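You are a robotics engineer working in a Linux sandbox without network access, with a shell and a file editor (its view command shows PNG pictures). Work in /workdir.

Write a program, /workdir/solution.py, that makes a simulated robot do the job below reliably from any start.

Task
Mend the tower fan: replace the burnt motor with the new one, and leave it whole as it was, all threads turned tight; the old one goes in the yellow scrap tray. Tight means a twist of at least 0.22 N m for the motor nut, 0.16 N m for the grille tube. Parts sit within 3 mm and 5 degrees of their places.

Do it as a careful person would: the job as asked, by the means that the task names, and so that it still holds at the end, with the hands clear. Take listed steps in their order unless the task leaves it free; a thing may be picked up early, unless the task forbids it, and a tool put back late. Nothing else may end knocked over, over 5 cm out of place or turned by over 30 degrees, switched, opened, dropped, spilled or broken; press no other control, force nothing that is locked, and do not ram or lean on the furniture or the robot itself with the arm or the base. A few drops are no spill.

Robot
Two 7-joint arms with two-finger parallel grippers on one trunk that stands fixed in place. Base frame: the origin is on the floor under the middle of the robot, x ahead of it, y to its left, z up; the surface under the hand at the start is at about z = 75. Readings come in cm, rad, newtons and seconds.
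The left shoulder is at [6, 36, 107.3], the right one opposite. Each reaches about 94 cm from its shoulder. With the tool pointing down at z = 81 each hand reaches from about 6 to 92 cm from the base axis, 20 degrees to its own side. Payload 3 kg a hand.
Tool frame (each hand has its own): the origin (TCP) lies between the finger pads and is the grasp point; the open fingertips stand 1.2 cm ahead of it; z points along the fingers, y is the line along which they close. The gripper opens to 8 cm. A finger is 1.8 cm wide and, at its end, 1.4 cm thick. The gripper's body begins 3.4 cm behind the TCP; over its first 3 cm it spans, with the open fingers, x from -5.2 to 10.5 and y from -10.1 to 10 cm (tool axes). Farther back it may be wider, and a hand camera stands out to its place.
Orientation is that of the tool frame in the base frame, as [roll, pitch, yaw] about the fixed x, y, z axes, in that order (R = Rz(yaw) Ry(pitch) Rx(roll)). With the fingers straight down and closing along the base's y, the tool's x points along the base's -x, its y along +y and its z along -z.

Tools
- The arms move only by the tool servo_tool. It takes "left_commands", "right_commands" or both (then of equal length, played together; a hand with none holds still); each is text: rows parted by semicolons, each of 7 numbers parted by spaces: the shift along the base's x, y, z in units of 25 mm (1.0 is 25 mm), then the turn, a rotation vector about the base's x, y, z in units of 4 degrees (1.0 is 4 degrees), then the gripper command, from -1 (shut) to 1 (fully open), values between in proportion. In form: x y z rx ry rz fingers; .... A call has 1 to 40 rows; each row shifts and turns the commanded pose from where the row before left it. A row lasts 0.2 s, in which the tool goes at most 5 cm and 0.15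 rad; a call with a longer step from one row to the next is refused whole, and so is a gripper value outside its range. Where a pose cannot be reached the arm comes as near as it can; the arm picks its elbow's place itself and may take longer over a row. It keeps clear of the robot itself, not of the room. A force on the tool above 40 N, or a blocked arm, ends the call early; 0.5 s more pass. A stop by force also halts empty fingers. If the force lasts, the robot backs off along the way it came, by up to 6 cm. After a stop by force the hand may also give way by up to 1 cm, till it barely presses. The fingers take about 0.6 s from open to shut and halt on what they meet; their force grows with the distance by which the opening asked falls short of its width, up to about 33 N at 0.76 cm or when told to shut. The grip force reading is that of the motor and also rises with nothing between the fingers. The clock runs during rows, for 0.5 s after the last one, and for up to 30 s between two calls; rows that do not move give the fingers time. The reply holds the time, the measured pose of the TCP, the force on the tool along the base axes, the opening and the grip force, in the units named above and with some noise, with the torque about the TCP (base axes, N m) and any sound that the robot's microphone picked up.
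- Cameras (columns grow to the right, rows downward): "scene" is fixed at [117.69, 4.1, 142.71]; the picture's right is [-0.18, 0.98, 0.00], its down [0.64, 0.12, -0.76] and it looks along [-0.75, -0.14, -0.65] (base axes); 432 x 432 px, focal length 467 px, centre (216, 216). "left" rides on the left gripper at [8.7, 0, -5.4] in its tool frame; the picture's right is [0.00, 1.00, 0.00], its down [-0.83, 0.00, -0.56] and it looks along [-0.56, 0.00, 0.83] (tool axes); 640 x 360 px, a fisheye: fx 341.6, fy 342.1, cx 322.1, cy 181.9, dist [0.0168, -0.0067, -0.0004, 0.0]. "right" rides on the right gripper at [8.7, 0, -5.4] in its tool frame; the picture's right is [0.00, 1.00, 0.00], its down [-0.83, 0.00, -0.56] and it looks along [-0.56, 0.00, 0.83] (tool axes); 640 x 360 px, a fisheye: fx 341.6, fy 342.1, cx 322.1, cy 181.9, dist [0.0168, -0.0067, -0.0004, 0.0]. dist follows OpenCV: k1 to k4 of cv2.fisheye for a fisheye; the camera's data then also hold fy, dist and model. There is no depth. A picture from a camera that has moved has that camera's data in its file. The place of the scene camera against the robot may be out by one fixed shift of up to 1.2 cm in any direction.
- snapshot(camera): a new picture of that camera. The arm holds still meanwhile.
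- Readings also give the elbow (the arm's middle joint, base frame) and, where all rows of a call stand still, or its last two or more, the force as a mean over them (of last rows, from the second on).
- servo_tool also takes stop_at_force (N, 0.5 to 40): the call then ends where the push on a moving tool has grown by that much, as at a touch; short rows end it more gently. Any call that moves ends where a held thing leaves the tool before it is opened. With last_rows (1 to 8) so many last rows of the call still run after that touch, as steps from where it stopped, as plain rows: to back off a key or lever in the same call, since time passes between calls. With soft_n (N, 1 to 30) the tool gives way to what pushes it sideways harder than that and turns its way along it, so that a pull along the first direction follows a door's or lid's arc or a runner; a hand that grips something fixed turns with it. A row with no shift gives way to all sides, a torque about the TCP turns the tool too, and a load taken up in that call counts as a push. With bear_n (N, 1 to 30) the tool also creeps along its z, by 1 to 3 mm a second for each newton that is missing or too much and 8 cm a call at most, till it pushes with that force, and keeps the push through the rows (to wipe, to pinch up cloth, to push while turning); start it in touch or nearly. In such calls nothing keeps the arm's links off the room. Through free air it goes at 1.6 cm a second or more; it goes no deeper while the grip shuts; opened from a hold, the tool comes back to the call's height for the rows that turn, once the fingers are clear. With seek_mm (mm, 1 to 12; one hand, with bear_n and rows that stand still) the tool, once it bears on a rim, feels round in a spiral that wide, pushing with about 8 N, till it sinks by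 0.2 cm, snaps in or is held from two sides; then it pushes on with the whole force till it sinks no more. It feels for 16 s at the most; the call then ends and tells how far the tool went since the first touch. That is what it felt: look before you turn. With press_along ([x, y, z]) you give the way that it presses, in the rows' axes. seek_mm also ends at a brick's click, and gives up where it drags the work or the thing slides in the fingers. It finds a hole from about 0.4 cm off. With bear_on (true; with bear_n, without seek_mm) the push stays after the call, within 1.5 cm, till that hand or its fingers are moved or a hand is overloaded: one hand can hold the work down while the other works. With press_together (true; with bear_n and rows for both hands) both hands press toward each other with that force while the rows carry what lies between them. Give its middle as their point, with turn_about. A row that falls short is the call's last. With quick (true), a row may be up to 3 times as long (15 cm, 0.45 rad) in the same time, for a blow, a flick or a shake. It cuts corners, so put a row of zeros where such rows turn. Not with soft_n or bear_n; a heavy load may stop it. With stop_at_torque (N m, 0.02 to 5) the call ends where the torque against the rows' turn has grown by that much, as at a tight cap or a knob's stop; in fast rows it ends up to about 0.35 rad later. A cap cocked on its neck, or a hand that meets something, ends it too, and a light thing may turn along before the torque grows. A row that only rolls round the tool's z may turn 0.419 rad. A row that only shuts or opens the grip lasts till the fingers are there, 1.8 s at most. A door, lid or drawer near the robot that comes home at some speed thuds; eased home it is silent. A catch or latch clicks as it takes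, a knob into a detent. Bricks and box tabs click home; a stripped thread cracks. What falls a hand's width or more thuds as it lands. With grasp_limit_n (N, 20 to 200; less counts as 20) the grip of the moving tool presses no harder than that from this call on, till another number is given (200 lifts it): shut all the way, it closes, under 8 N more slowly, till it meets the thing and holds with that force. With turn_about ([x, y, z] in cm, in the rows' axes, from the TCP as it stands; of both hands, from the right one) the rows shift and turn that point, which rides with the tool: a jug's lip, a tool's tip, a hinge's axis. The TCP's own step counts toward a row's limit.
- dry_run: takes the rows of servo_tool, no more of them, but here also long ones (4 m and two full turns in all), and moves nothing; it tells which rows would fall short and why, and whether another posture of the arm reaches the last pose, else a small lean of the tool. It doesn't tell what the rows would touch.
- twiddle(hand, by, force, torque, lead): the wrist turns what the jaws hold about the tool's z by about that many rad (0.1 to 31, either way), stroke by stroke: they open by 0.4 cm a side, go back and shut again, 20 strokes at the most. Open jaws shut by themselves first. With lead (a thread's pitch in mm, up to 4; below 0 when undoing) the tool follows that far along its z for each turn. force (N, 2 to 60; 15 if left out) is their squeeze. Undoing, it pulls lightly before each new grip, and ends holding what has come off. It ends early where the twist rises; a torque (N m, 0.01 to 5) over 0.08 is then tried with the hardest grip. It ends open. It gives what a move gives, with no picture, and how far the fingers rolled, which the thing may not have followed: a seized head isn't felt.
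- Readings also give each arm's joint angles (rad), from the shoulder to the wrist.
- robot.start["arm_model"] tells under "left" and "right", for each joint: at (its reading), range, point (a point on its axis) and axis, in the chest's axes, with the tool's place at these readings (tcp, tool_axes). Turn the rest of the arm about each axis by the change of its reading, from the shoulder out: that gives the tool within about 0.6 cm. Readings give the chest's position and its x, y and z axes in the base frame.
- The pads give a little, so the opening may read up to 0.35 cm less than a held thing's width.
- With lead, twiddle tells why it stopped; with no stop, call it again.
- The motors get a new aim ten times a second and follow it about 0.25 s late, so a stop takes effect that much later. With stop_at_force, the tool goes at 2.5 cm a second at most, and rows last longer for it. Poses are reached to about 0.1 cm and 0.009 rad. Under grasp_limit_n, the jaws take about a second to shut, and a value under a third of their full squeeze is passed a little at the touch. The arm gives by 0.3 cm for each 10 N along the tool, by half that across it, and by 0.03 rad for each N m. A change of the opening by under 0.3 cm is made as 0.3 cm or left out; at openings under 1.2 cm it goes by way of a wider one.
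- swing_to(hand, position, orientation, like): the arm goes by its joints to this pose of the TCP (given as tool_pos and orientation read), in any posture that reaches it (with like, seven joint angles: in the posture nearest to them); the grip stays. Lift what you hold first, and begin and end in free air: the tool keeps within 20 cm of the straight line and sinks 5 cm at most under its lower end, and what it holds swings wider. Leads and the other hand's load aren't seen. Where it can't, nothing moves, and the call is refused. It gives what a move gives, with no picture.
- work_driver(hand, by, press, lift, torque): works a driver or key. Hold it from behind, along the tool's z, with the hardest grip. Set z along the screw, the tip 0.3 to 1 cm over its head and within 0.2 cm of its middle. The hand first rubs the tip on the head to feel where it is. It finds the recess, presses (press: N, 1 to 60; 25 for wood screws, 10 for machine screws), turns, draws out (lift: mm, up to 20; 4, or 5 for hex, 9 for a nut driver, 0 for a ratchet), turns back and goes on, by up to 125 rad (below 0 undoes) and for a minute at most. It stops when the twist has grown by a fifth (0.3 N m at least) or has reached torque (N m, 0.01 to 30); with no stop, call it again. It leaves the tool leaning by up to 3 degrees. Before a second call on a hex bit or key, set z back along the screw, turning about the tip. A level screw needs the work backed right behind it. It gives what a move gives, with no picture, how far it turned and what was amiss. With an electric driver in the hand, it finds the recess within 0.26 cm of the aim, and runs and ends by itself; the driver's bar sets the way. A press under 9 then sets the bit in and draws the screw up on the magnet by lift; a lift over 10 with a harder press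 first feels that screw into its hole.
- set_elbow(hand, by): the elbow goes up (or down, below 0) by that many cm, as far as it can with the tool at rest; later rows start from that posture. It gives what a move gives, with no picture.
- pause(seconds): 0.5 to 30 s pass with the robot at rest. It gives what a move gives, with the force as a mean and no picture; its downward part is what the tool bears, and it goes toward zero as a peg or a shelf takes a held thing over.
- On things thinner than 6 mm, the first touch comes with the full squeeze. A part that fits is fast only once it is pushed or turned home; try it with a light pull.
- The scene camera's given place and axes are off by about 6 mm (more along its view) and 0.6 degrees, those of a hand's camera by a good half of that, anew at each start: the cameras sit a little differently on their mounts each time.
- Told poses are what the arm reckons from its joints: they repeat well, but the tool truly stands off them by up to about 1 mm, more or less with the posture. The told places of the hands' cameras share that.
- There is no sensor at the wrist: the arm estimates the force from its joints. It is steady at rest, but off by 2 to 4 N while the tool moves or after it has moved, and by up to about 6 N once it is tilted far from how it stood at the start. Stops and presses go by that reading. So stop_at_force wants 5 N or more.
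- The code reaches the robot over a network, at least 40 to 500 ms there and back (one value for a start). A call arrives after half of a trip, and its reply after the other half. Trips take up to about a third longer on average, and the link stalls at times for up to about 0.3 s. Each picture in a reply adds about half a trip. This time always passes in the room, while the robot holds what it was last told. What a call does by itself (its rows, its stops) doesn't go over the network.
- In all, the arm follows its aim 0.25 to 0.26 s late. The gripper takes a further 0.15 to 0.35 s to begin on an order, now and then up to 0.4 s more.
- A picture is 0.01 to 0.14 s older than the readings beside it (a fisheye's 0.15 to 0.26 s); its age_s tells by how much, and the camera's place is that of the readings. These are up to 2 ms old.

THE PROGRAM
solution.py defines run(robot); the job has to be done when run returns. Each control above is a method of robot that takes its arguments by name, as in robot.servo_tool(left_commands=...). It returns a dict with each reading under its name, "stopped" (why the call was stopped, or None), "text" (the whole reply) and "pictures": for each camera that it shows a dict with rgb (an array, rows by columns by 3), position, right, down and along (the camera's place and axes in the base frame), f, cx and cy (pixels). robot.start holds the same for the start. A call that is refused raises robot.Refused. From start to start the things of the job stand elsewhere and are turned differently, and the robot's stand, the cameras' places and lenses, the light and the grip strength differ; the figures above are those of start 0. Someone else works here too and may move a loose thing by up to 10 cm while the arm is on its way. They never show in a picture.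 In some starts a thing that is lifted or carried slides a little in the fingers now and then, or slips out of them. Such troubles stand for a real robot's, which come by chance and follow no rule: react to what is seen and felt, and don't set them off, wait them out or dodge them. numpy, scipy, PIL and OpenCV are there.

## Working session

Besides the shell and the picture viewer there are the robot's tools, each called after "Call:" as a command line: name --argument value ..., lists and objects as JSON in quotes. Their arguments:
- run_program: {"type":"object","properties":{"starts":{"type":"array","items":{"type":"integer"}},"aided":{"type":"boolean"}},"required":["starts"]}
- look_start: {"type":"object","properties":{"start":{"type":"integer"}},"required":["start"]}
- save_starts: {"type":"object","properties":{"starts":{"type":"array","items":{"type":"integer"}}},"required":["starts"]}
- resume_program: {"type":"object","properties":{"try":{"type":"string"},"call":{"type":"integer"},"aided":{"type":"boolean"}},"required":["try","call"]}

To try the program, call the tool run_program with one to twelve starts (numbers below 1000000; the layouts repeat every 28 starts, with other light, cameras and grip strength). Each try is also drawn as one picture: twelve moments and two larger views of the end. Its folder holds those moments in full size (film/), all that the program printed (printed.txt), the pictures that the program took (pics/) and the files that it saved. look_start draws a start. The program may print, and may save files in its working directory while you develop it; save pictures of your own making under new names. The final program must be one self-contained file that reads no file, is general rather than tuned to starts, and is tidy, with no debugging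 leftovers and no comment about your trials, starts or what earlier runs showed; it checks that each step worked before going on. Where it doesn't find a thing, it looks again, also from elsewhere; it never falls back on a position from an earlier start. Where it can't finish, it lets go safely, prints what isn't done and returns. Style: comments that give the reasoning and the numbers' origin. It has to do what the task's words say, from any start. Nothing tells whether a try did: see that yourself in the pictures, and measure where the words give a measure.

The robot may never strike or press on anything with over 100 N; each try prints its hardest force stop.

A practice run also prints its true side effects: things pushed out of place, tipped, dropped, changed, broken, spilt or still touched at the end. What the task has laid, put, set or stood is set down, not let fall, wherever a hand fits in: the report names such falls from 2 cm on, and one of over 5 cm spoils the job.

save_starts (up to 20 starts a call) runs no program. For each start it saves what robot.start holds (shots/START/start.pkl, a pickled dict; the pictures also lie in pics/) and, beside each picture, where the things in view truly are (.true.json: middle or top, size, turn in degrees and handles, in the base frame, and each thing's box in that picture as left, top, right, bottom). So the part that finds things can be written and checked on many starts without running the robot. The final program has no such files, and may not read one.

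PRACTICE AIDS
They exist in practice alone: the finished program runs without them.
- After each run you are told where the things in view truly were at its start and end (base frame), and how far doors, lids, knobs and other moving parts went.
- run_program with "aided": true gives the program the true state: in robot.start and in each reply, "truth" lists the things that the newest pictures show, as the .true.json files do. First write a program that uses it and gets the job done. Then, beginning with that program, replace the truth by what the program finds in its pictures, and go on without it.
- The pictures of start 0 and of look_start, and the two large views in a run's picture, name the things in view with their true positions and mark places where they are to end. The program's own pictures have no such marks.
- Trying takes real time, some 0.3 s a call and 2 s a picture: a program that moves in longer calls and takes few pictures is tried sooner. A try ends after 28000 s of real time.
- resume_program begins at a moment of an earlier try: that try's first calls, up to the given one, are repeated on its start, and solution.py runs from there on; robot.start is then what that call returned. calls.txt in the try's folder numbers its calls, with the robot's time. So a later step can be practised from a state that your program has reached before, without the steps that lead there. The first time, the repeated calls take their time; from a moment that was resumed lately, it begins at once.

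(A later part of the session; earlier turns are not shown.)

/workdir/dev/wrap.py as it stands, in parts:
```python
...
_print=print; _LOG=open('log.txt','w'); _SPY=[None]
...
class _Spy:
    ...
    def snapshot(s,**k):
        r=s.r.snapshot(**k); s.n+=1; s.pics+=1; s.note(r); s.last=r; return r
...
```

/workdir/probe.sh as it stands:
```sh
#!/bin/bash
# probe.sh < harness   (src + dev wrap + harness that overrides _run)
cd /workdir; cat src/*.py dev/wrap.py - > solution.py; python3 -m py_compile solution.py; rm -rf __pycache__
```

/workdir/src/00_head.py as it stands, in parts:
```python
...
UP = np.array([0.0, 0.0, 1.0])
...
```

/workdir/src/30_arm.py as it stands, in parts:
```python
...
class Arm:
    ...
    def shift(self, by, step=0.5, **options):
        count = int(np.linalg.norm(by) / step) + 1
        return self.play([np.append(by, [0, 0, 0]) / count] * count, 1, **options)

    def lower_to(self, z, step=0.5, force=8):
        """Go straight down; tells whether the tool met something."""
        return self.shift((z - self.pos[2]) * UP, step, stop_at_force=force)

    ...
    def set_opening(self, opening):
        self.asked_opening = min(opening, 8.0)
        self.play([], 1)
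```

Call:
resume_program --try "049_start158" --call 125 --aided true

```text
start 158: the program ran to its end; ended at 251 s after 12 calls; force stops 0; side effects: none; picture: runs/050_start158/film.png
truly, at the start (base frame, cm): tower fan base middle [73.7, 17.0, 77.0], turned -120.0 degrees; new motor middle [64.3, 3.9, 77.4], turned -88.0 degrees; blower drum middle [73.7, 17.0, 86.5], turned -120.0 degrees; grille tube middle [73.7, 17.0, 84.2], turned -120.0 degrees; top cap middle [73.7, 17.0, 91.5], turned -120.0 degrees; yellow scrap tray top [78.7, -1.5, 75.4], turned -119.0 degrees; yellow scrap tray middle [78.7, -1.5, 76.7], turned -119.0 degrees
truly, at the end (base frame, cm): tower fan base middle [73.9, 17.2, 77.0], turned -100.0 degrees; new motor middle [64.3, 3.9, 77.4], turned -88.0 degrees; motor sleeve middle [73.9, 17.2, 80.1], turned -99.0 degrees; blower drum middle [62.0, 27.9, 80.1], turned -108.0 degrees; motor nut middle [62.1, 13.8, 76.6], turned 9.0 degrees; grille tube middle [76.0, 33.9, 81.6], turned 53.0 degrees; top cap middle [76.0, 33.9, 88.9], turned 53.0 degrees; burnt motor middle [73.8, 17.2, 80.0], turned -100.0 degrees; yellow scrap tray top [78.7, -1.5, 75.4], turned -119.0 degrees; yellow scrap tray middle [78.7, -1.5, 76.7], turned -119.0 degrees; tower fan leaflet middle [104.3, 4.7, 88.3], turned -72.0 degrees
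start hand [62.05 14.03 81.24] w 6.18 [([61.6, 13.3, 80.6], 6)]
shut hand [62.05 14.03 81.22] w 4.32 [([62.3, 13.7, 79.3], 8)]
down hand [62.1  13.96 78.73] w 4.32 [([62.3, 13.7, 76.8], 5)]
open hand [62.   13.97 78.73] w 6.12 [([62.1, 13.8, 76.6], 0)]
up hand [62.02 13.99 82.51] w 6.12 [([62.1, 13.8, 76.6], 0)]
[12] REAL 26 s, cpu 1 s, calls 12, pics 5
```

```bash
cd /workdir && ./probe.sh <<'E'
def _run(robot):
    side='left'
    class A(Arm):
        def __init__(s,robot,side):
            s.robot,s.side,s.reply=robot,side,robot.start; s.asked_opening=s.opening; s.sag=0; s.sounds=[]
    a=A(robot,side); a.asked_opening=6.17
    def nut(tag):
        r=robot.snapshot(camera=side); t=[(t['centre'],t['tilt']) for t in r['truth'] if t['name']=='motor nut']; _print(tag,'hand',a.pos,'w',a.opening,t); return t[0][0][2]
    nut('start')
    for i in range(4):
        a.lower_to(77.48,0.3,6); nut('down')
        a.set_opening(0); nut('shut')
        a.set_opening(6.17); nut('open')
        a.shift(3.8*UP,1)
        if nut('up')<77: break
E
```

```text
(no output)
```

Call:
resume_program --try "049_start158" --call 125 --aided true

```text
start 158: the program ran to its end; ended at 248 s after 9 calls; force stops 0; side effects: none; picture: runs/051_start158/film.png
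truly, at the start (base frame, cm): tower fan base middle [73.7, 17.0, 77.0], turned -120.0 degrees; new motor middle [64.3, 3.9, 77.4], turned -88.0 degrees; blower drum middle [73.7, 17.0, 86.5], turned -120.0 degrees; grille tube middle [73.7, 17.0, 84.2], turned -120.0 degrees; top cap middle [73.7, 17.0, 91.5], turned -120.0 degrees; yellow scrap tray top [78.7, -1.5, 75.4], turned -119.0 degrees; yellow scrap tray middle [78.7, -1.5, 76.7], turned -119.0 degrees
truly, at the end (base frame, cm): tower fan base middle [73.9, 17.2, 77.0], turned -100.0 degrees; new motor middle [64.3, 3.9, 77.4], turned -88.0 degrees; motor sleeve middle [73.9, 17.2, 80.1], turned -99.0 degrees; blower drum middle [62.0, 27.9, 80.1], turned -108.0 degrees; motor nut middle [61.7, 13.1, 76.6], turned 12.0 degrees; grille tube middle [76.0, 33.9, 81.6], turned 53.0 degrees; top cap middle [76.0, 33.9, 88.9], turned 53.0 degrees; burnt motor middle [73.8, 17.2, 80.0], turned -100.0 degrees; yellow scrap tray top [78.7, -1.5, 75.4], turned -119.0 degrees; yellow scrap tray middle [78.7, -1.5, 76.7], turned -119.0 degrees; tower fan leaflet middle [104.3, 4.7, 88.3], turned -72.0 degrees
start hand [62.05 14.03 81.24] w 6.18 [([61.6, 13.3, 80.6], 6)]
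down hand [62.02 14.   77.51] w 6.18 [([61.5, 13.3, 76.9], 6)]
shut hand [62.03 13.98 77.49] w 4.38 [([62.1, 13.9, 76.6], 0)]
open hand [62.04 13.98 77.5 ] w 6.18 [([61.7, 13.1, 76.6], 0)]
up hand [62.06 14.   81.28] w 6.18 [([61.7, 13.1, 76.6], 0)]
[9] REAL 21 s, cpu 0 s, calls 9, pics 5
```

```bash
cd /workdir; ls; wc -l src/*.py; grep -n "def " src/60_job.py
```

```text
build.sh
dev
inj.sh
lib0.py
mk.sh
mont.py
ov.py
pics
probe.sh
runs
shots
solution.py
src
start0
v
   73 src/00_head.py
  161 src/10_parts.py
   95 src/20_view.py
  231 src/25_fit.py
  180 src/30_arm.py
  214 src/40_room.py
  239 src/50_look.py
  652 src/60_job.py
 1845 total
14:def upward(lean):
19:def nominal_hold(part, lean):
25:def grip_across(part, pose, height, lean=0, turn=0):
31:def righting_grip(part, pose):
35:def aimed(tool, hold, pose):
42:def stances(part, hold):
58:    def __init__(self, robot):
64:    def attempt(self, step, *args):
79:    def survey(self):
101:    def cramp(self, arm, part, *tools):
105:    def best_tool(self, arm, part, hold, *feet):
119:    def shaft_way(self, part):
124:    def landing(self, arm, part, hold, place):
152:    def grips(self, arm, part):
170:    def plan(self, part, place):
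184:    def hover(self, part, tool):
192:    def straddle(self, part, tool, hold):
216:    def close_on(self, part):
221:    def cap_is_off(self):
224:    def press_cap(self):
229:    def take(self, part, tool, hold):
249:    def base_is_lifted(self, view):
255:    def check_hold(self, view):
265:    def carry(self, tool):
273:    def rise_from(self, part):
279:    def let_go(self, ground=None):
290:    def touch_down(self, ground):
299:    def set_down(self, place):
322:    def insert(self):
336:        def way_to(height):
354:    def put_under_hand(self):
364:    def recover(self):
386:    def drag_out(self, part):
415:    def make_room(self, part):
431:    def free_yaws(self, part):
445:    def reach_for_thread(self, part):
454:    def regrip(self, part, yaw, height):
463:    def unscrew(self, part):
482:    def twist(self):
486:    def run_down(self, part, angle, first, last):
500:    def wind_up(self, part, offset):
514:    def tighten(self, part):
538:    def hop(self, part, place):
552:    def bring(self, part, place):
570:    def working_spot(self):
575:        def suits(spot, spare, margin):
587:    def carry_fan(self, spot):
615:    def steps(self):
630:    def leave(self):
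640:def run(robot):
```

```bash
cd /workdir; cat src/60_job.py
```

```text
# ---------------------------------------------------------------- the job

LEANS = (0, -12, -22, 30, 40)               # a lean lengthens the reach; beyond -22 the camera nears the table
RIGHTING_LEAN = 50                          # a part gripped lying so stands at -40; both just clear the table
ATTEMPTS = 8
EMPTY = 0.15                                # shut fingers that read less than this hold not even a pin
THREAD_START = 0.6                          # a part that lies on its thread is this far over its seat
# Past a thread's last turn the pads and the seat give 10 to 30 degrees before the twist is there.  Pressed
# down with 18 N the base then slips on the table at about 0.5 N m, which keeps the threads from harm.
WIND_UP = 45
AMPLE_TWIST = 0.38                          # N m: about midway between the task's marks and that slip


def upward(lean):
    """The way up, in the frame of a tool with this lean."""
    return np.array([np.sin(np.radians(lean)), 0, -np.cos(np.radians(lean))])


def nominal_hold(part, lean):
    """An upright part's pose in the tool frame.  A leaning hand grips higher, as its fingers' corners dip."""
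    axis = upward(lean)
    return Pose(-(part.grip + 0.9 * abs(axis[0])) * axis, axis)


def grip_across(part, pose, height, lean=0, turn=0):
    """The tool pose for gripping a lying part at this height of its axis; the fingertips clear the ground."""
    pos = pose.at(height)
    return Tool(np.append(pos[:2], max(pos[2], part.lowest(pose)[2] + 1.65)), pose.heading + turn, lean)


def righting_grip(part, pose):
    return grip_across(part, pose, min(part.grip, part.body_height - 0.35), RIGHTING_LEAN * pose.tilt / 90)


def aimed(tool, hold, pose):
    """The tool pose, shifted (and for a lying part turned) so that it holds the part at this pose so."""
    if pose.fallen:
        tool = replace(tool, yaw=tool.yaw + pose.heading - Pose(pose.foot, tool.rot @ hold.axis).heading)
    return replace(tool, pos=pose.foot - tool.rot @ hold.foot)


def stances(part, hold):
    """The ways to put down a part that is held so, the best first; each is told as an upright part's hold.

    If standing it up takes more lean than the camera has room for, it is let go on its edge, at under 0.6
    of the angle at which it would tip over.  Else it is laid down.  If the fingers reach lower than the
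    part, it is let go that much over the ground.
    """
    lean = np.degrees(np.arctan2(hold.axis[0], -hold.axis[2]))
    spare = 0.6 * np.degrees(np.arctan2(part.radius, part.height / 2)) if lean < -25 else 1
    for gap, angle in product((0, 0.6, 1.2), [*(lean + np.arange(0, spare, 4)), lean - np.copysign(90, lean)]):
        if abs(angle) < RIGHTING_LEAN + 5:
            up = upward(angle)
            yield Pose(hold.at(part.height / 2) - (part.half_height(hold.axis @ up) + gap) * up, up)


class Job(Bench):
    def __init__(self, robot):
        super().__init__(robot)
        self.fitter = None                          # the arm that works on the fan
        self.screwed = {NUT, TUBE}                  # the parts that are on their threads
        self.taken_from = None                      # where the held part stood

    def attempt(self, step, *args):
        """Do a step, and begin it again after a mishap."""
        mishap = None
        for _ in range(ATTEMPTS):
            try:
                if mishap:
                    self.recover()
                if isinstance(mishap, Cramped):
                    self.make_room(mishap.part)
                return step(*args)
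            except Mishap as error:
                mishap = error
                print("again:", mishap)
        raise Unfinished(str(mishap))

    def survey(self):
        """Find the fan, the new motor and the tray, and calibrate the camera of the arm nearer the fan."""
        room = self.room
        middle = np.append(np.mean([arm.pos[:2] for arm in self.arms], axis=0), TABLE) + [12, 0, 0]
        for view in [arm.view(self.robot.start) for arm in self.arms]:
            room.tray = room.tray or search_tray(view)
            for part in (BASE, NEW_MOTOR):
                if part not in room.loose:
                    self.pick_out(view, part, middle, 50)
            room.take_in(view)
        self.attempt(self.use, self.nearer_arm(room.loose[BASE].foot if BASE in room.loose else middle))
        if BASE not in room.loose:
            self.attempt(self.find, BASE, middle)
        self.fitter = self.nearer_arm(room.loose[BASE].foot)
        self.attempt(self.calibrate, self.fitter, BASE)
        if NEW_MOTOR not in room.loose:
            self.attempt(self.find, NEW_MOTOR, middle)
        if room.tray is None:
            self.attempt(self.find_tray, middle)

    # ---- choosing poses

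    def cramp(self, arm, part, *tools):
        """How badly these poses suit the hand at the part: for lack of room and of reach."""
        return sum(self.room.crowding(arm, tool, part) + max(1.5 - arm.spare_reach(tool), 0) for tool in tools)

    def best_tool(self, arm, part, hold, *feet):
        """The least cramped yaw for holding the part at all of these feet: its cost and the first pose."""
        best = np.inf, None
        for roll in range(-135, 136, 15):
            tools = [tool_for(hold, foot, arm.middle_yaw(feet[0]) + roll) for foot in feet]
            cost = abs(roll + ROLL_MIDDLE[arm.side]) / 150
            if self.held:
                # Turning a leaning hand swings the whole forearm round.
                cost += abs(tools[0].lean * (tools[0].yaw - arm.tool.yaw)) / 2000
                if self.held_pose(tools[0]).fallen and part is not OLD_MOTOR:
                    tools.append(righting_grip(part, self.held_pose(tools[0])))
            best = min(best, (cost + self.cramp(arm, part, *tools), tools[0]), key=lambda choice: choice[0])
        return best

    def shaft_way(self, part):
        """The part's foot in the fan, and where it is lifted clear of what stays there."""
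        foot = self.room.loose[BASE].foot
        return foot + part.seat * UP, np.append(foot[:2], self.room.top(part) + CLEAR)

    def landing(self, arm, part, hold, place):
        """The best pose for putting the part, held so, in the "fan", in the "tray" or on the "table"."""
        room = self.room
        if place == "fan":
            # Only the tube has to be lifted so high that it may take a lean to reach.
            suits = arm is self.fitter and abs(hold.axis[0]) < (0.4 if part is TUBE else 0.1)
            return self.best_tool(arm, part, hold, *self.shaft_way(part)) if suits else (np.inf, None)
        if place == "tray":
            options = sorted(((0.2 * np.linalg.norm(local), room.tray.place(local))
                              for local in grid(np.linspace(-3.5, 3.5, 5), [-1.5, 0, 1.5], [TRAY_FLOOR])),
                             key=lambda option: option[0])
        else:
            # The arm that takes it on must reach it with the fingers straight down.
            taker = self.nearer_arm(room.tray.centre) if part is OLD_MOTOR else self.fitter
            start = self.held_pose(arm.tool).foot if self.held else room.pose(part).foot
            size = max(part.radius, part.height / 2 * (abs(hold.axis[0]) > 0.8))
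            options = [(cost, spot) for cost, spot in room.spots(part, start, size)
                       if all(40 < apart(spot, a.shoulder) < 76 for a in (arm, taker))]
        best = np.inf, None
        for stance in stances(part, hold):
            for extra, foot in options[:40]:
                if extra < best[0]:
                    cost, tool = self.best_tool(arm, part, stance, foot)
                    best = min(best, (extra + cost, tool), key=lambda choice: choice[0])
            if best[1]:
                break
        return best

    def grips(self, arm, part):
        """The ways for this arm to grip the part: cost, tool pose and hold."""
        pose, in_fan = self.room.pose(part), part in self.room.stack
        if pose.tilt > 1:
            # The burnt motor may stay lying.  For the others a grip from above only serves to lay them better.
            options = [(10 * (part is not OLD_MOTOR) + 10 * abs(share - 0.6) + lean / 3,
                        grip_across(part, pose, share * part.body_height, lean, turn))
                       for share, lean, turn in product((0.6, 0.35, 0.9, 0.1), (0, 20, 40), (0, 180))]
            for cost, tool in [(0, righting_grip(part, pose))] + options:
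                # Here the hand cannot turn its narrow side to the leaflet.  The map may be 2 cm too wary of it.
                if self.room.elbow_room(tool.pos + HAND_BODY[:, :3] @ tool.rot.T) > -2:
                    hold = Pose((pose.foot - tool.pos) @ tool.rot, pose.axis @ tool.rot)
                    yield cost + self.cramp(arm, part, tool), tool, hold
            return
        for lean in LEANS[:3 if part is TUBE else 1 if in_fan else None]:
            hold = nominal_hold(part, lean)
            yield *self.best_tool(arm, part, hold, *(self.shaft_way(part) if in_fan else [pose.foot])), hold

    def plan(self, part, place):
        """Arm, gripping pose and hold for taking the part there, or for taking it to a nearer spot first."""
        in_fan, choices = part in self.room.stack, []
        for arm in [self.fitter] if in_fan else self.arms:
            for cost, tool, hold in self.grips(arm, part):
                cost += (abs(tool.lean) / 12 if tool else 0) + 2 * (arm is not self.arm)
                if cost < min([c[0] for c in choices] + [np.inf]):
                    onward = 0 if place == "table" else self.landing(arm, part, hold, place)[0]
                    detour = 8 if in_fan else 1000
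                    choices += [(cost + onward, arm, tool, hold, place), (cost + detour, arm, tool, hold, "table")]
        if not choices:
            raise Cramped(part)
        return min(choices, key=lambda choice: choice[0])[1:]

    def hover(self, part, tool):
        """The pose over the gripping pose from which the fingers clear the part."""
        pose = self.room.pose(part)
        top = self.room.top() if part in self.room.stack else part.lowest(pose)[2] + 2 * part.half_height(pose.axis[2])
        return self.arm.drawn_in(tool.at_height(top + 1.5 + CLEAR))

    # ---- gripping and letting go

    def straddle(self, part, tool, hold):
        """Go over the part, measure it and put the open fingers round it; gives its pose."""
        arm = self.arm
        arm.set_opening(self.room.opening_for(arm, tool, part))
        above = self.hover(part, tool)
        if self.room.pose(part).fallen:
            # Only an upright hand's camera sees an end of a lying part, which tells its top from its foot.
            above = arm.drawn_in(replace(above, lean=0))
            above = arm.drawn_in(above.at_height(self.cruise_height(above, above)))
        self.travel(above)
        pose = self.confirm(part)
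        planned, tool = tool, aimed(tool, hold, pose)
        if apart(planned.pos, tool.pos) > 1 or np.cos(np.radians(planned.yaw - tool.yaw)) < 0.95:
            raise Mishap(f"the {part.name} has been moved")
        if pose.fallen:
            self.travel(self.hover(part, tool))
        arm.go(self.hover(part, tool))
        arm.shift(tool.pos - arm.pos, stop_at_force=8)
        if np.linalg.norm(arm.pos - tool.pos) > 0.35:
            if part not in self.room.stack:
                self.room.blocked.append(tool)
            raise Mishap(f"the hand did not get down round the {part.name}")
        return pose

    def close_on(self, part):
        self.arm.set_opening(0)
        if abs(self.arm.opening - part.width) > 0.3:
            raise Mishap(f"the fingers closed to {self.arm.opening:.1f} cm, not on the {part.name}")

    def cap_is_off(self):
        return self.fitter.sounds[-1:] == ["pop"]

    def press_cap(self):
        """Press the gripped cap home on the tube; it snaps in at about 10 N."""
        self.arm.play([], 12, bear_n=20, press_along=[0, 0, -1])
        self.arm.sounds.clear()

    def take(self, part, tool, hold):
        """Grip the part and lift it a little."""
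        arm, room = self.arm, self.room
        pose = self.straddle(part, tool, hold)
        self.close_on(part)
        if part is TUBE and self.cap_is_off():
            self.press_cap()
        from_fan = part in room.stack
        room.remove(part)
        # The pads centre the part between them; along them it stays where it was seen.
        self.held, self.taken_from = part, pose.foot
        self.hold = Pose((pose.foot - arm.pos) @ arm.rot * [1, 0, 1], unit(pose.axis @ arm.rot * [1, 0, 1]))
        if arm.shift(CLEAR * UP, 0.3, stop_at_force=15):
            raise Mishap(f"the {part.name} is stuck")
        view = self.look()
        if from_fan and part.pitch and (self.cap_is_off() or self.base_is_lifted(view)):
            self.screwed.add(part)
            raise Mishap(f"the {part.name} is still on its thread")
        self.check_hold(view)

    def base_is_lifted(self, view):
        foot, shape = self.room.loose[BASE].foot, self.room.shape(BASE)
        seen = best_sighting(measure(view, shape, Pose(foot + lift * UP), self.hiding(BASE), (0.3, 0.3, 0.3, 0, 0, 0))
                             for lift in (0, CLEAR))
        return seen is not None and seen.pose.foot[2] > TABLE + CLEAR / 2

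    def check_hold(self, view):
        """Make sure that the held part has not slid in the fingers by more than a fit may err."""
        part = self.held
        if part is TUBE and self.cap_is_off():
            raise Mishap("the cap came off the tube")
        slide = part.slide_room if self.arm.opening < part.width - 0.5 else self.sight_slide(view)
        if slide > self.slid + 0.45:
            self.slid = slide
            raise Mishap(f"the {part.name} slid in the fingers")

    def carry(self, tool):
        """Take the held part to this pose, with a look at it after a long climb."""
        arm, height = self.arm, self.cruise_height(self.arm.tool, tool)
        if height > arm.pos[2] + 3:
            arm.go(arm.drawn_in(arm.tool.at_height(height)), step=1.5)
            self.check_hold(self.look())
        self.travel(tool)

    def rise_from(self, part):
        arm = self.arm
        arm.set_opening(self.room.opening_for(arm, arm.tool, part))
        if self.hover(part, arm.tool).pos[2] > arm.pos[2]:
            arm.go(self.hover(part, arm.tool), step=1.5)

    def let_go(self, ground=None):
        """Open the fingers and rise from the held part, which rests on this ground or else is in the fan."""
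        part, pose = self.held, self.held_pose(self.arm.tool)
        self.held, self.slid = None, 0.0
        if ground is None:
            self.room.put(part)
        else:
            axis = unit(pose.axis * [1, 1, 0]) if pose.fallen else UP
            self.room.put(part, Pose(part.foot_over(np.append(part.lowest(pose)[:2], ground), axis), axis))
        self.rise_from(part)

    def touch_down(self, ground):
        """Lower the held part until it rests; gives how far over this ground it seems to be then."""
< truncated lines 292-358 >
...:
            self.touch_down(TABLE + (part.seat + THREAD_START * bool(part.pitch)) * on_fan)
            if part is TUBE and self.cap_is_off():
                self.press_cap()
        self.let_go(None if on_fan else TABLE)

    def recover(self):
        """After a mishap: put down what is still held, and free the hand."""
        arm, room, part = self.arm, self.room, self.held
        if "meet the other arm" in arm.reply["text"]:
            idle = self.other_arm(arm)
            idle.go(Tool(idle.shoulder * [1, 0.9, 1] + [31, 0, 19], idle.tool.yaw))
        if part is None:
            arm.set_opening(max(arm.asked_opening, arm.opening + PLAY))
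            if arm.pos[2] < LOOKOUT - 8:
                arm.go(arm.drawn_in(arm.tool.raised(7)), step=1.5)
            return
        arm.set_opening(0)
        foot = self.held_pose(arm.tool).foot
        if arm.opening <= EMPTY:
            self.put_under_hand()
            self.find(part, foot)
        elif (foot[2] < room.top() + 0.5 if apart(foot, room.loose[BASE].foot) < 1.5 else
              apart(foot, self.taken_from) < 0.5) or part is TUBE and self.cap_is_off():
            self.put_under_hand()
        else:
            self.set_down("table")

    def drag_out(self, part):
        """Pinch a small lying part end to end and drag it 4 cm into the open; tells whether there was room for that."""
        room, pose = self.room, self.room.pose(part)
        middle, choices = part.lowest(pose) + 1.6 * UP, []
        for arm, turn, skew, way in product(self.arms, (-90, 90), (0, -15, 15), ring_points(4, 0, circle(12))):
            tools = [Tool(middle + share * way, pose.heading + turn + skew) for share in (0, 0.5, 1)]
            gaps = [min(room.gaps(tool.pos[None], 0, part).min(), room.margin("table", tool.pos), 6) for tool in tools]
            cost = sum(room.crowding(arm, tool, part, part.height) for tool in tools) - 10 * sum(gaps)
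            choices.append((cost + abs(skew) + 20 * (arm is not self.arm), arm, tools[0], way))
        cost, arm, tool, way = min(choices, key=lambda choice: choice[0])
        if cost == np.inf:
            return False
        self.use(arm)
        opening = room.opening_for(arm, tool, part, part.height)
        arm.set_opening(opening)
        self.travel(self.hover(part, tool))
        seen = self.confirm(part)
        if apart(part.lowest(seen), middle) > 1 or abs(seen.axis @ pose.axis) < 0.9:
            raise Mishap(f"the {part.name} has been moved")
        if not arm.shift(part.lowest(seen) + 1.6 * UP - arm.pos, 0.3, stop_at_force=6):
            arm.set_opening(part.height - 0.4)
            start = arm.pos
            arm.shift(way, 0.3, stop_at_force=8)
            room.put(part, Pose(seen.foot + (arm.pos - start) * [1, 1, 0], seen.axis))
            arm.set_opening(opening)
        arm.go(self.hover(part, arm.tool), step=1.5)
        self.confirm(part)
        return True

    def make_room(self, part):
        """Drag a part that no hand gets at into the open, or else move its nearest neighbour away."""
        room, pose = self.room, self.room.pose(part)
        if pose.fallen and not pose.perched and part.height < 6 and self.drag_out(part):
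            return
        # Tall things are in the way of the hand's body, which is 8 cm wider than the fingers.
        gaps = {other: apart(place.foot, pose.foot) - other.radius - 8 * (other.height > 6)
                for other, place in room.loose.items() if other not in (part, BASE) and room.place_of(other) == "table"}
        if min(gaps.values(), default=np.inf) > 8:
            raise Unfinished(f"no hand gets at the {part.name}")
        neighbour = min(gaps, key=gaps.get)
        room.barred.append(room.pose(neighbour).foot)
        self.hop(neighbour, "table")

    # ---- threads

    def free_yaws(self, part):
        """The widest range of yaws through which the hand can turn round this part of the fan."""
        arm, centre = self.fitter, self.room.pose(part).at(part.turning_grip)
        yaws = arm.middle_yaw(centre) + np.arange(-ROLL_SPAN, ROLL_SPAN + 1, 10)
        # To turn much farther from straight out, the arm swings its elbow outward, where a wall may be.
        yaws = yaws[np.abs(yaws - arm.heading(centre)) < 140]
        balls = (arm_balls(arm, Tool(centre, yaw), part.width + PLAY) for yaw in yaws)
        free = np.array([self.room.gaps(*b, BASE).min() > 0.7 for b in balls] + [False])
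        runs = [(start, start + np.argmin(free[start:]) - 1) for start in np.flatnonzero(free)]
        first, last = yaws[list(max(runs + [(0, 0)], key=lambda run: run[1] - run[0]))]
        if last - first < WIND_UP + 15:
            raise Cramped(part)
        return first, last

    def reach_for_thread(self, part):
        """Put the open fingers round the part; gives its height over its seat and the yaws to turn between."""
        room, arm = self.room, self.fitter
        self.use(arm)
        first, last = self.free_yaws(part)
        tool = Tool(room.pose(part).at(part.grip), np.clip(arm.tool.yaw, first, last))
        pose = self.straddle(part, tool, nominal_hold(part, 0))
        return pose.foot[2] - TABLE - part.seat, first, last

    def regrip(self, part, yaw, height):
        """Open, turn the wrist to this yaw and close again: this far over the part's seat, or at a touch."""
        arm = self.arm
        arm.set_opening(part.width + PLAY)
        arm.sag += 0.5                              # a palm that rubs on the cap would turn the tube along
        arm.spin(yaw - arm.tool.yaw, 22)
        arm.shift(self.room.loose[BASE].foot + (part.seat + height) * UP - arm.pos, 0.2, stop_at_force=6)
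        self.close_on(part)

    def unscrew(self, part):
        """Turn the part off its thread, with over half a turn to spare, and leave it lying on the thread."""
        arm = self.fitter
        lift, first, last = self.reach_for_thread(part)
        total = 360 * (part.turns * np.clip(1 - lift / THREAD_START, 0.15, 1) + 0.55)
        count = int(np.ceil(total / (last - first)))
        for stroke in range(count):
            self.regrip(part, last - total / count, part.turning_grip + np.clip(lift, 0, THREAD_START))
            if stroke == 0:
                # Press before the first turn, or the base would turn instead.
                arm.play([], 6, bear_n=18)
            if arm.spin(last - arm.tool.yaw, 18 if stroke else 12, bear_n=10 if stroke else 18):
                raise Mishap(f"the hand was stopped in unscrewing the {part.name}")
            lift += part.pitch * total / count / 360
        self.rise_from(part)
        if self.confirm(part).foot[2] < TABLE + part.seat + THREAD_START - 0.2:
            raise Mishap(f"the {part.name} has not come up its thread")
        self.screwed.discard(part)

    def twist(self):
        """The torque against a clockwise turn."""
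        return self.arm.reading("ft_torque")[2]

    def run_down(self, part, angle, first, last):
        """Turn the part in by this angle, so that the wrist can go on; gives the twists read on the way."""
        arm, twists = self.arm, []
        count = int(np.ceil((angle + WIND_UP) / (last - first)))
        marks = np.minimum(np.linspace(0, angle + WIND_UP, count + 1), angle)
        for done, stroke in zip(marks, np.diff(marks)):
            self.regrip(part, last, part.turning_grip + part.pitch * (angle - done) / 360)
            arm.play([], 4, bear_n=14)
            twists.append(self.twist())
            if arm.spin(-stroke, 12, 3, bear_n=14):
                raise Mishap(f"the hand was stopped in screwing on the {part.name}")
            twists.append(self.twist())
        return twists[:-1]

    def wind_up(self, part, offset):
        """Turn on in small steps; tells whether the twist has grown to what the part needs.

        Single readings scatter by 0.1 N m, so a mean of three must be ample; at the stroke's end a mean of six
        may be less.  A stop by torque is of no use here: it ends the push, and the wound-up pads then spin the base.
        """
        twists = [self.twist() - offset]
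        for _ in range(WIND_UP // 5):
            self.arm.spin(-5, 4, 3, bear_n=18)
            twists.append(self.twist() - offset)
            if len(twists) >= 3 and np.mean(twists[-3:]) > AMPLE_TWIST:
                return True
        return np.mean(twists[-6:]) > part.twist + 0.1

    def tighten(self, part):
        """Turn the part down its thread until it is tight."""
        self.bring(part, "fan")
        lift, first, last = self.reach_for_thread(part)
        # Of a part that has been turned before, only its height tells how far it has to go (to 0.1 cm).
        angle = 360 * (max(lift - 0.1, 0) / part.pitch if part in self.screwed else part.turns)
        self.screwed.add(part)
        free_twists = self.run_down(part, angle, first, last)
        for _ in range(5):
            if self.wind_up(part, np.mean(free_twists)):
                break
            free_twists += self.run_down(part, 0, first, last)
        else:
            raise Mishap(f"the {part.name} does not get tight")
        if part is TUBE:
            self.regrip(part, self.arm.tool.yaw, part.grip)
            self.press_cap()
        self.rise_from(part)
        if self.confirm(part).foot[2] > TABLE + part.seat + 0.25:
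            self.hop(part, "table")
            raise Mishap(f"the {part.name} went tight short of its seat")

    # ---- whole steps

    def hop(self, part, place):
        if part in self.screwed:
            self.unscrew(part)
        arm, tool, hold, place = self.plan(part, place)
        self.use(arm)
        if not arm.calibrated and not self.room.pose(part).upset:
            self.calibrate(arm, part)
            tool = aimed(tool, hold, self.room.pose(part))
        self.take(part, tool, hold)
        if place == "fan":
            self.insert()
        else:
            self.set_down(place)

    def bring(self, part, place):
        """Bring the part to the "table", the "tray" or the "fan", and see that it is there."""
        room = self.room
        for hops_left in range(4, -1, -1):
            if room.place_of(part) == place and not (place == "table" and room.pose(part).upset):
                break
            if not hops_left:
                raise Mishap(f"the {part.name} did not get to the {place}")
            self.hop(part, place)
        if apart(self.arm.pos, room.pose(part).foot) > 4 or self.arm.tool.lean < -25:
            arm, tool = self.plan(part, "table")[:2]
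            self.use(arm)
            self.travel(self.hover(part, tool))
        pose = self.confirm(part)
        if place == "fan" and pose.foot[2] > TABLE + part.seat + THREAD_START * bool(part.pitch) + 0.3:
            self.hop(part, "table")
            raise Mishap(f"the {part.name} did not sit home")

    def working_spot(self):
        """The nearest place for the fan at which the hand gets over it and can turn beside the leaflet."""
        room, arm, foot = self.room, self.fitter, self.room.loose[BASE].foot
        highest = (room.top() + 1.5 + CLEAR - TABLE) * UP

        def suits(spot, spare, margin):
            return arm.spare_reach(Tool(spot + highest, 0)) > spare and room.margin("air", spot) > margin

        if suits(foot, 0.4, 7.5):
            return None
        for spot in sorted(disc_points(foot, 18, 1), key=lambda spot: apart(spot, foot)):
            way = np.linspace(foot, spot, 8)[1:] + 1.5 * UP
            if (suits(spot, 2, 9) and room.margin("table", spot) > BASE.radius + 2
                    and room.gaps(way, BASE.radius, BASE).min() > 0.7):
                return spot
        raise Unfinished("the fan cannot be brought within reach")

    def carry_fan(self, spot):
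        """Carry the whole fan to this spot, just over the table and without turning it."""
        arm, room = self.fitter, self.room
        self.use(arm)
        feet = [foot + TUBE.seat * UP for foot in (room.loose[BASE].foot, spot)]
        choices = []
        for lean in (0, -12, -22):
            hold = nominal_hold(TUBE, lean)
            cost, tool = self.best_tool(arm, TUBE, hold, *feet)
            choices.append((cost + abs(lean) / 4, tool, hold))
        cost, tool, hold = min(choices, key=lambda choice: choice[0])
        if tool is None:
            raise Unfinished("the fan is out of reach")
        self.straddle(TUBE, tool, hold)
        # The cap would pop off under the fan's weight, so the fingers go down as far as for turning.
        arm.lower_to(arm.pos[2] - TUBE.grip + TUBE.turning_grip, 0.2, 6)
        self.close_on(TUBE)
        tool, way = arm.tool, spot - room.loose[BASE].foot
        arm.shift(1.2 * UP, 0.15)
        arm.shift(way, 0.4, stop_at_force=12)
        arm.lower_to(tool.pos[2], 0.12, 10)
        room.loose[BASE] = Pose(room.loose[BASE].foot + (arm.pos - tool.pos) * [1, 1, 0])
        self.regrip(TUBE, arm.tool.yaw, TUBE.grip)
        self.press_cap()
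        self.rise_from(TUBE)
        if apart(self.confirm(TUBE).foot, spot) > 1.2:
            raise Mishap("the fan did not come along")

    def steps(self):
        """The steps of the job, each with what it does."""
        yield "finding the fan, the new motor and the tray", self.survey
        home, spot = self.room.loose[BASE].foot, self.working_spot()
        if spot is not None:
            yield "bringing the fan within reach", lambda: self.attempt(self.carry_fan, spot)
        for part in (TUBE, DRUM, NUT, SLEEVE):
            yield f"taking off the {part.name}", lambda: self.attempt(self.bring, part, "table")
        yield "putting the burnt motor in the tray", lambda: self.attempt(self.bring, OLD_MOTOR, "tray")
        for part in (NEW_MOTOR, SLEEVE, NUT, DRUM, TUBE):
            yield f"fitting the {part.name}", lambda: (self.attempt(self.tighten, part) if part.pitch else
                                                       self.attempt(self.bring, part, "fan"))
        if spot is not None:
            yield "putting the fan back in its place", lambda: self.attempt(self.carry_fan, home)

    def leave(self):
        """Put down what is still held, if need be right where it is, and draw the hand back."""
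        if self.held or self.arm.asked_opening == 0:
            with suppress(Unfinished):
                self.attempt(self.recover)
        if self.held:
            self.put_under_hand()
        self.attempt(self.withdraw)


def run(robot):
    job, doing = Job(robot), "starting"
    try:
        for doing, step in job.steps():
            print(doing)
            step()
        print("The fan is mended.")
    except Exception as error:                      # whatever it is, the hand must still let go and draw back
        print(f"Not done: {doing}, and all that follows it ({error!r}).")
    try:
        job.leave()
    except Exception as error:
        print(f"The hand could not be drawn back ({error!r}).")
```

```bash
cd /workdir; sed -n 286,366p src/60_job.py; cat src/50_look.py
```

```text
            axis = unit(pose.axis * [1, 1, 0]) if pose.fallen else UP
            self.room.put(part, Pose(part.foot_over(np.append(part.lowest(pose)[:2], ground), axis), axis))
        self.rise_from(part)

    def touch_down(self, ground):
        """Lower the held part until it rests; gives how far over this ground it seems to be then."""
        arm = self.arm
        level = arm.pos[2] - (self.held.lowest(self.held_pose(arm.tool))[2] - ground)
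        if arm.pos[2] > level + 0.7:
            arm.lower_to(level + 0.7)
        arm.lower_to(level - self.slid - 0.7, 0.12, 5)
        return arm.pos[2] - level

    def set_down(self, place):
        """Put the held part down in the "tray" or on the "table"."""
        arm, room, part = self.arm, self.room, self.held
        for again in (True, True, False):
            tool = self.landing(arm, part, self.hold, place)[1]
            if tool is None:
                raise Mishap(f"there is no room for the {part.name} in the {place}")
            self.carry(tool.raised(self.slid + CLEAR + (TRAY_HEIGHT - TRAY_FLOOR) * (place == "tray")))
            tray, view = room.tray, self.look()
            self.check_hold(view)
            if place == "table" or not tray.is_gone(view, self.hiding()):
                break
            if again and room.tray is tray:
                self.find_tray(tray.centre)
        ground = TABLE + TRAY_FLOOR * (place == "tray")
        early = self.touch_down(ground)
        if early > 1.4:
            # No thing here is lower than that.  Either one is in the way, or the part has slid unseen.
            room.barred.append(arm.pos)
            self.slid += early
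            raise Mishap(f"the {part.name} met something too early")
        self.let_go(ground)

    def insert(self):
        """Put the held part in its place on the fan; a threaded part stays where its thread begins."""
        arm, room, part = self.arm, self.room, self.held
        tool = self.landing(arm, part, self.hold, "fan")[1]
        if tool is None:
            raise Mishap(f"the hand has no room to put the {part.name} in")
        top = room.top()
        self.carry(stood_back(tool.raised(top + CLEAR - TABLE - part.seat)))
        view = self.look()
        self.check_hold(view)
        base = self.sight(view, BASE)
        if base is None or apart(base.foot, self.held_pose(tool).foot) > 1.5:
            raise Mishap("the base is not where it was expected")

        def way_to(height):
            return np.append(base.foot[:2], height) - arm.pos - arm.rot @ self.hold.foot

        rest = TABLE + part.seat + THREAD_START * bool(part.pitch)
        arm.go(replace(arm.tool, pos=arm.pos + way_to(top + CLEAR)), step=1.5)
        # Each stage aims anew, which takes out what the arm has drifted in the one before.
        for height, step in [(top + 0.4, 0.3), (rest + 2, 0.5), (rest + 1.9, 0.2)]:
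            if way_to(height)[2] < 0 and arm.shift(way_to(height), step, stop_at_force=6):
                break
        arm.shift(way_to(rest - 0.4), 0.15, stop_at_force=6)
        for options in ({"bear_n": 7}, {"bear_n": 9, "seek_mm": 3}):
            if way_to(rest)[2] < -0.4:
                arm.play([], 8, press_along=[0, 0, -1], **options)
        if way_to(rest)[2] < -0.4:
            arm.shift((top + CLEAR - self.held_pose(arm.tool).foot[2]) * UP)
            raise Mishap(f"the {part.name} does not go in")
        self.let_go()

    def put_under_hand(self):
        """Lower the held part where it is, on the fan or on the table, and let go of it."""
        part, foot = self.held, self.held_pose(self.arm.tool).foot
        on_fan = apart(foot, self.room.loose[BASE].foot) < 1.5
        if self.arm.opening > EMPTY:
            self.touch_down(TABLE + (part.seat + THREAD_START * bool(part.pitch)) * on_fan)
            if part is TUBE and self.cap_is_off():
                self.press_cap()
        self.let_go(None if on_fan else TABLE)

    def recover(self):
        """After a mishap: put down what is still held, and free the hand."""
        arm, room, part = self.arm, self.room, self.held
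# ---------------------------------------------------------------- looking

IN_FAN = (0.04, 0.04, 0.5, 0, 0, 0)         # slack of a part on the fan's axis
IN_HAND = (0.15, 0.03, 0.2, 0, 1, 0)        # and of one between the pads, in tool axes
CLEAR = 1.6                                 # what is carried keeps this far from other things
LOOKOUT = TABLE + 31                        # the height for looking around: over the leaflet, which is 26.5 high


class Bench:
    """The two arms, of which one at a time is out over the table, and what they have seen."""

    def __init__(self, robot):
        self.robot, self.room = robot, Room()
        self.arms = [Arm(robot, side) for side in ("left", "right")]
        self.arm = None                             # the arm that is out
        self.held = self.hold = None                # the part in its fingers, and its pose in the tool frame
        self.slid = 0.0                             # how far that part may have slid down since it was gripped

    def nearer_arm(self, point):
        return min(self.arms, key=lambda arm: apart(arm.shoulder, point))

    def other_arm(self, arm):
        return next(other for other in self.arms if other is not arm)

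    def use(self, arm):
        """Draw the other arm back toward its shoulder, out of this one's way."""
        if arm is not self.arm:
            self.arm = self.other_arm(arm)
            self.withdraw()
            self.arm = arm

    def withdraw(self):
        rest = self.arm.shoulder * [1, 0.83, 1] + [36, 0, 7]
        self.travel(Tool(rest, self.arm.heading(rest)))

    def held_pose(self, tool):
        return Pose(tool.pos + tool.rot @ self.hold.foot - self.slid * UP, tool.rot @ self.hold.axis)

    def way_is_clear(self, start, end):
        """Whether the hand and what it holds pass all things, and the leaflet, on the straight way."""
        count = int(max(apart(start.pos, end.pos) / 1.5, abs(start.yaw - end.yaw) / 8, abs(start.lean - end.lean) / 8))
        inside = []
        for share in np.linspace(0, 1, count + 2):
            tool = self.arm.between(start, end, share)
            centres, radii = arm_balls(self.arm, tool, self.arm.opening)
            if self.held:
                rings = [ring_points(r * self.held.radius, z * self.held.height, circle(14))
                         for r, z in [(0, 0), (0.5, 0), (1, 0), (1, 0.33), (1, 0.67), (1, 1)]]
                centres = np.vstack([centres, self.held_pose(tool).place(np.vstack(rings))])
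                radii = np.append(radii, np.zeros(len(centres) - len(radii)))
            if min(self.room.gaps(centres, radii).min(), centres[:, 2].min() - TABLE) < CLEAR - 0.2:
                return False
            inside.append(self.room.elbow_room(centres[radii == 0]))
        return min(inside) > min(inside[0], inside[-1], 0) - 1.5

    def cruise_height(self, here, goal):
        """The lowest height at which the way from here to the goal is clear."""
        here, goal = self.arm.unwound(here), self.arm.unwound(goal)
        height = max(here.pos[2], goal.pos[2])
        while height < LOOKOUT and not self.way_is_clear(here.at_height(height), goal.at_height(height)):
            height += 1
        return height

    def travel(self, goal):
        """Up, across and down to the goal."""
        arm, height = self.arm, self.cruise_height(self.arm.tool, goal)
        corners = [arm.drawn_in(end.at_height(max(min(height, LOOKOUT + 1), end.pos[2]))) for end in (arm.tool, goal)]
        arm.go(*[corner for corner, end in zip(corners, (arm.tool, goal)) if corner.pos[2] > end.pos[2] + 0.2], goal,
               step=2.5 if self.held else 4)

    def hiding(self, *without):
        """The things that may hide a part from the camera."""
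        things = self.room.things(*without)
        if self.held and self.held not in without:
            things[self.held] = self.held_pose(self.arm.tool)
        return things

    def look(self):
        """A new picture; what it shows of the table and of things that were moved is taken in."""
        view, room = self.arm.view(self.robot.snapshot(camera=self.arm.side)), self.room
        if room.tray is None or room.tray.is_gone(view, self.hiding()):
            room.tray = search_tray(view) or room.tray
        for part, pose in list(room.loose.items()):
            if (room.place_of(part) == "table" and not pose.upset and view.shows(pose.at(part.height / 2))
                    and colour_score(view, room.shape(part), pose.foot[None], UP, self.hiding(part), "table")[0] < 0.2):
                self.pick_out(view, part, pose.foot, 12)
        room.take_in(view)
        return view

    def pick_out(self, view, part, around, radius, ways=(STANDING,), ground="table"):
        """Search a picture for a part that is on this ground in one of these ways; tells whether it is there."""
        others, centre = self.hiding(part), np.append(around[:2], TABLE + TRAY_FLOOR * (ground == "yellow"))
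        seen = best_sighting(search(view, self.room.shape(part), centre, radius, others, ground, way) for way in ways)
        # Among so many places another thing may look a little like the part, so this asks for more.
        if not seen or seen.score < 0.4 or seen.pose.fallen and seen.edges < 0.6:
            return False
        core = seen.pose.place(np.vstack([ring_points(part.radius / 2, share * part.height, circle(6))
                                          for share in (0.25, 0.5, 0.75)]))
        inside_another = any(part_distance(other, pose, core.mean(0, keepdims=True))[0] < 0.6
                             for other, pose in others.items() if other is not self.held)
        if inside_another or in_sight(view, core, others).mean() < 0.6:
            return False
        self.room.put(part, seen.pose)
        return True

    def sight_in_fan(self, view, part):
        """The part on the fan's axis, at its seat or somewhat over it; None if it is not there."""
        room = self.room
        seat = room.loose[BASE].foot + part.seat * UP
        return best_sighting(measure(view, part, Pose(seat + lift * UP), self.hiding(part), IN_FAN, miss=0.25)
                             for lift in np.arange(0, 3.1 if part is NUT else 1.6, 0.5))

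    def sight(self, view, part):
        """Measure the part near where it is thought to be; its pose, or None if it is not there."""
        room = self.room
        if part in room.stack:
            seen = self.sight(view, BASE) and self.sight_in_fan(view, part)
            return seen and seen.pose
        pose, ground = room.loose[part], "yellow" if room.place_of(part) == "tray" else "table"
        if pose.perched:
            seen = best_sighting([measure(view, part, pose, self.hiding(part), (0.3, 0.3, 0.05, 0, 0, 0))])
        else:
            seen = search(view, room.shape(part), part.lowest(pose), 1.5, self.hiding(part), ground,
                          LYING if pose.fallen else STANDING)
        if seen:
            room.loose[part] = seen.pose
        return seen and seen.pose

    def lookouts(self, around):
        """Pictures of this place from three sides, and then of the rest of the table, from near to far."""
        def look_at(point, back, roll):
            pos = np.append(point[:2], LOOKOUT) - back * self.arm.outward(point)
            self.travel(self.arm.drawn_in(Tool(pos, self.arm.heading(point) + roll)))
            return self.look()

        for back, roll in [(10, 0), (4, 90), (4, -90)]:
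            yield look_at(around, back, roll)
        for point in sorted(disc_points(around, 100, 22), key=lambda point: apart(point, around))[1:]:
            # Each picture extends the map, so a point is only judged when its turn comes.
            arm = self.arm if self.held or apart(point, self.arm.shoulder) < 75 else self.nearer_arm(point)
            if (40 < apart(point, arm.shoulder) < 90 and self.room.margin("table", point) > 0
                    and self.room.margin("air", point) > 10):
                self.use(arm)
                yield look_at(point, 10, 0)

    def pick_out_on_fan(self, views, part):
        """Search the pictures so far for a part that has dropped on the fan; tells whether it is there."""
        room, centre = self.room, self.room.loose[BASE].foot
        perch = search_perched(views, part, centre, self.hiding(part)) if len(views) == 3 else None
        if perch and apart(perch.at(part.height / 2), centre) > 0.4:
            room.put(part, perch)
            return True
        # From one side a part that hangs askew may look nearly seated, so a faint sighting waits for three.
        seen = room.fits_on_top(part) and self.sight_in_fan(views[-1], part)
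        if seen and (seen.edges > 0.8 or len(views) >= 3):
            room.put(part)
            return True
        return False

    def find(self, part, around):
        """Search for a part that is not where it was thought to be."""
        room, views, ways = self.room, [], (STANDING,) if part is BASE else (STANDING, LYING)
        for view in self.lookouts(around):
            views.append(view)
            if part is not BASE and BASE in room.loose:
                if not self.sight(view, BASE):
                    self.pick_out(view, BASE, room.loose[BASE].foot, 15)
                if self.pick_out_on_fan(views, part):
                    return
            if (self.pick_out(view, part, view.tool_pos, 50, ways)
                    or room.tray and self.pick_out(view, part, room.tray.centre, 7, ways, "yellow")):
                return
        raise Unfinished(f"the {part.name} is nowhere to be seen")

    def confirm(self, part):
        """Look at the part from here and give its pose; if it is not there, find it and begin again."""
        room = self.room
        if part in room.stack and self.arm.tool.lean < -5:
            self.arm.go(stood_back(self.arm.tool), step=2)
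        view = self.look()
        pose = self.sight(view, part)
        if pose is None:
            missing = BASE if part in room.stack and not self.sight(view, BASE) else part
            self.find(missing, room.pose(missing).foot)
            raise Mishap(f"the {missing.name} was not where it was expected")
        return pose

    def find_tray(self, around):
        for view in self.lookouts(around):
            tray = search_tray(view)
            if tray:
                self.room.tray = tray
                return
        raise Unfinished("the scrap tray is nowhere to be seen")

    def calibrate(self, arm, part):
        """Find how the camera sits on the hand, from pictures of one part taken from four sides."""
        room = self.room
        self.use(arm)
        shape, views, feet = room.shape(part), [], []
        for roll, height in [(135, 15), (45, 7), (-45, 15), (-135, 7)]:
            foot = room.loose[part].foot
            self.travel(arm.drawn_in(Tool(foot + (shape.height + height) * UP, arm.middle_yaw(foot) + roll)))
            views.append(self.look())
            if not self.pick_out(views[-1], part, room.loose[part].foot, 4):
                self.find(part, foot)
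                raise Mishap(f"the {part.name} was not where it was expected")
            feet.append(room.loose[part].foot)
        # A shifted camera sees the part off its place by that shift, which turns with the hand.
        terms = np.vstack([np.hstack([np.eye(2), -view.tool_rot[:2, :2]]) for view in views])
        x, y, *shift = np.linalg.lstsq(terms, np.ravel([foot[:2] for foot in feet]), rcond=None)[0]
        error, foot, others = np.append(shift, np.zeros(4)), np.array([x, y, TABLE]), room.things(part)

        def scene(change):
            pose, items = Pose(foot + [*change[6:8], 0]), []
            for view in views:
                view.remount(error + change[:6])
                items.append((view, shape, pose, others))
                if part is BASE and TUBE in room.stack:
                    items.append((view, TUBE, Pose(pose.foot + [*change[8:], TUBE.seat]), {**others, BASE: pose}))
            return items

        # The slack is the error that the robot's description gives for a camera's place and axes.
        change = fit_edges(scene, [0.3] * 3 + [0.3] * 3 + [0.5, 0.5, 0.05, 0.05], 9)
        if min(EdgeMatch(*item, 2).support for item in scene(change) if item[1] is shape) < 0.6:
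            raise Mishap(f"the pictures of the {part.name} do not agree")
        arm.mount_error, arm.calibrated = error + change[:6], True
        room.loose[part] = Pose(foot + [*change[6:8], 0])

    def sight_slide(self, view):
        """How far the held part has slid down in the fingers: 0 unless the picture clearly tells otherwise."""
        part, rot = self.held, view.tool_rot
        foot, axis = view.tool_pos + rot @ self.hold.foot, rot @ self.hold.axis
        kept, *slid = (measure(view, part, Pose(foot - slide * UP, axis), {}, IN_HAND, rot, view.tool_pos, miss=0.3)
                       for slide in np.arange(0, part.slide_room, 0.4))
        best = best_sighting(slid)
        return foot[2] - best.pose.foot[2] if best and best.score > kept.score + 0.15 else 0.0
```

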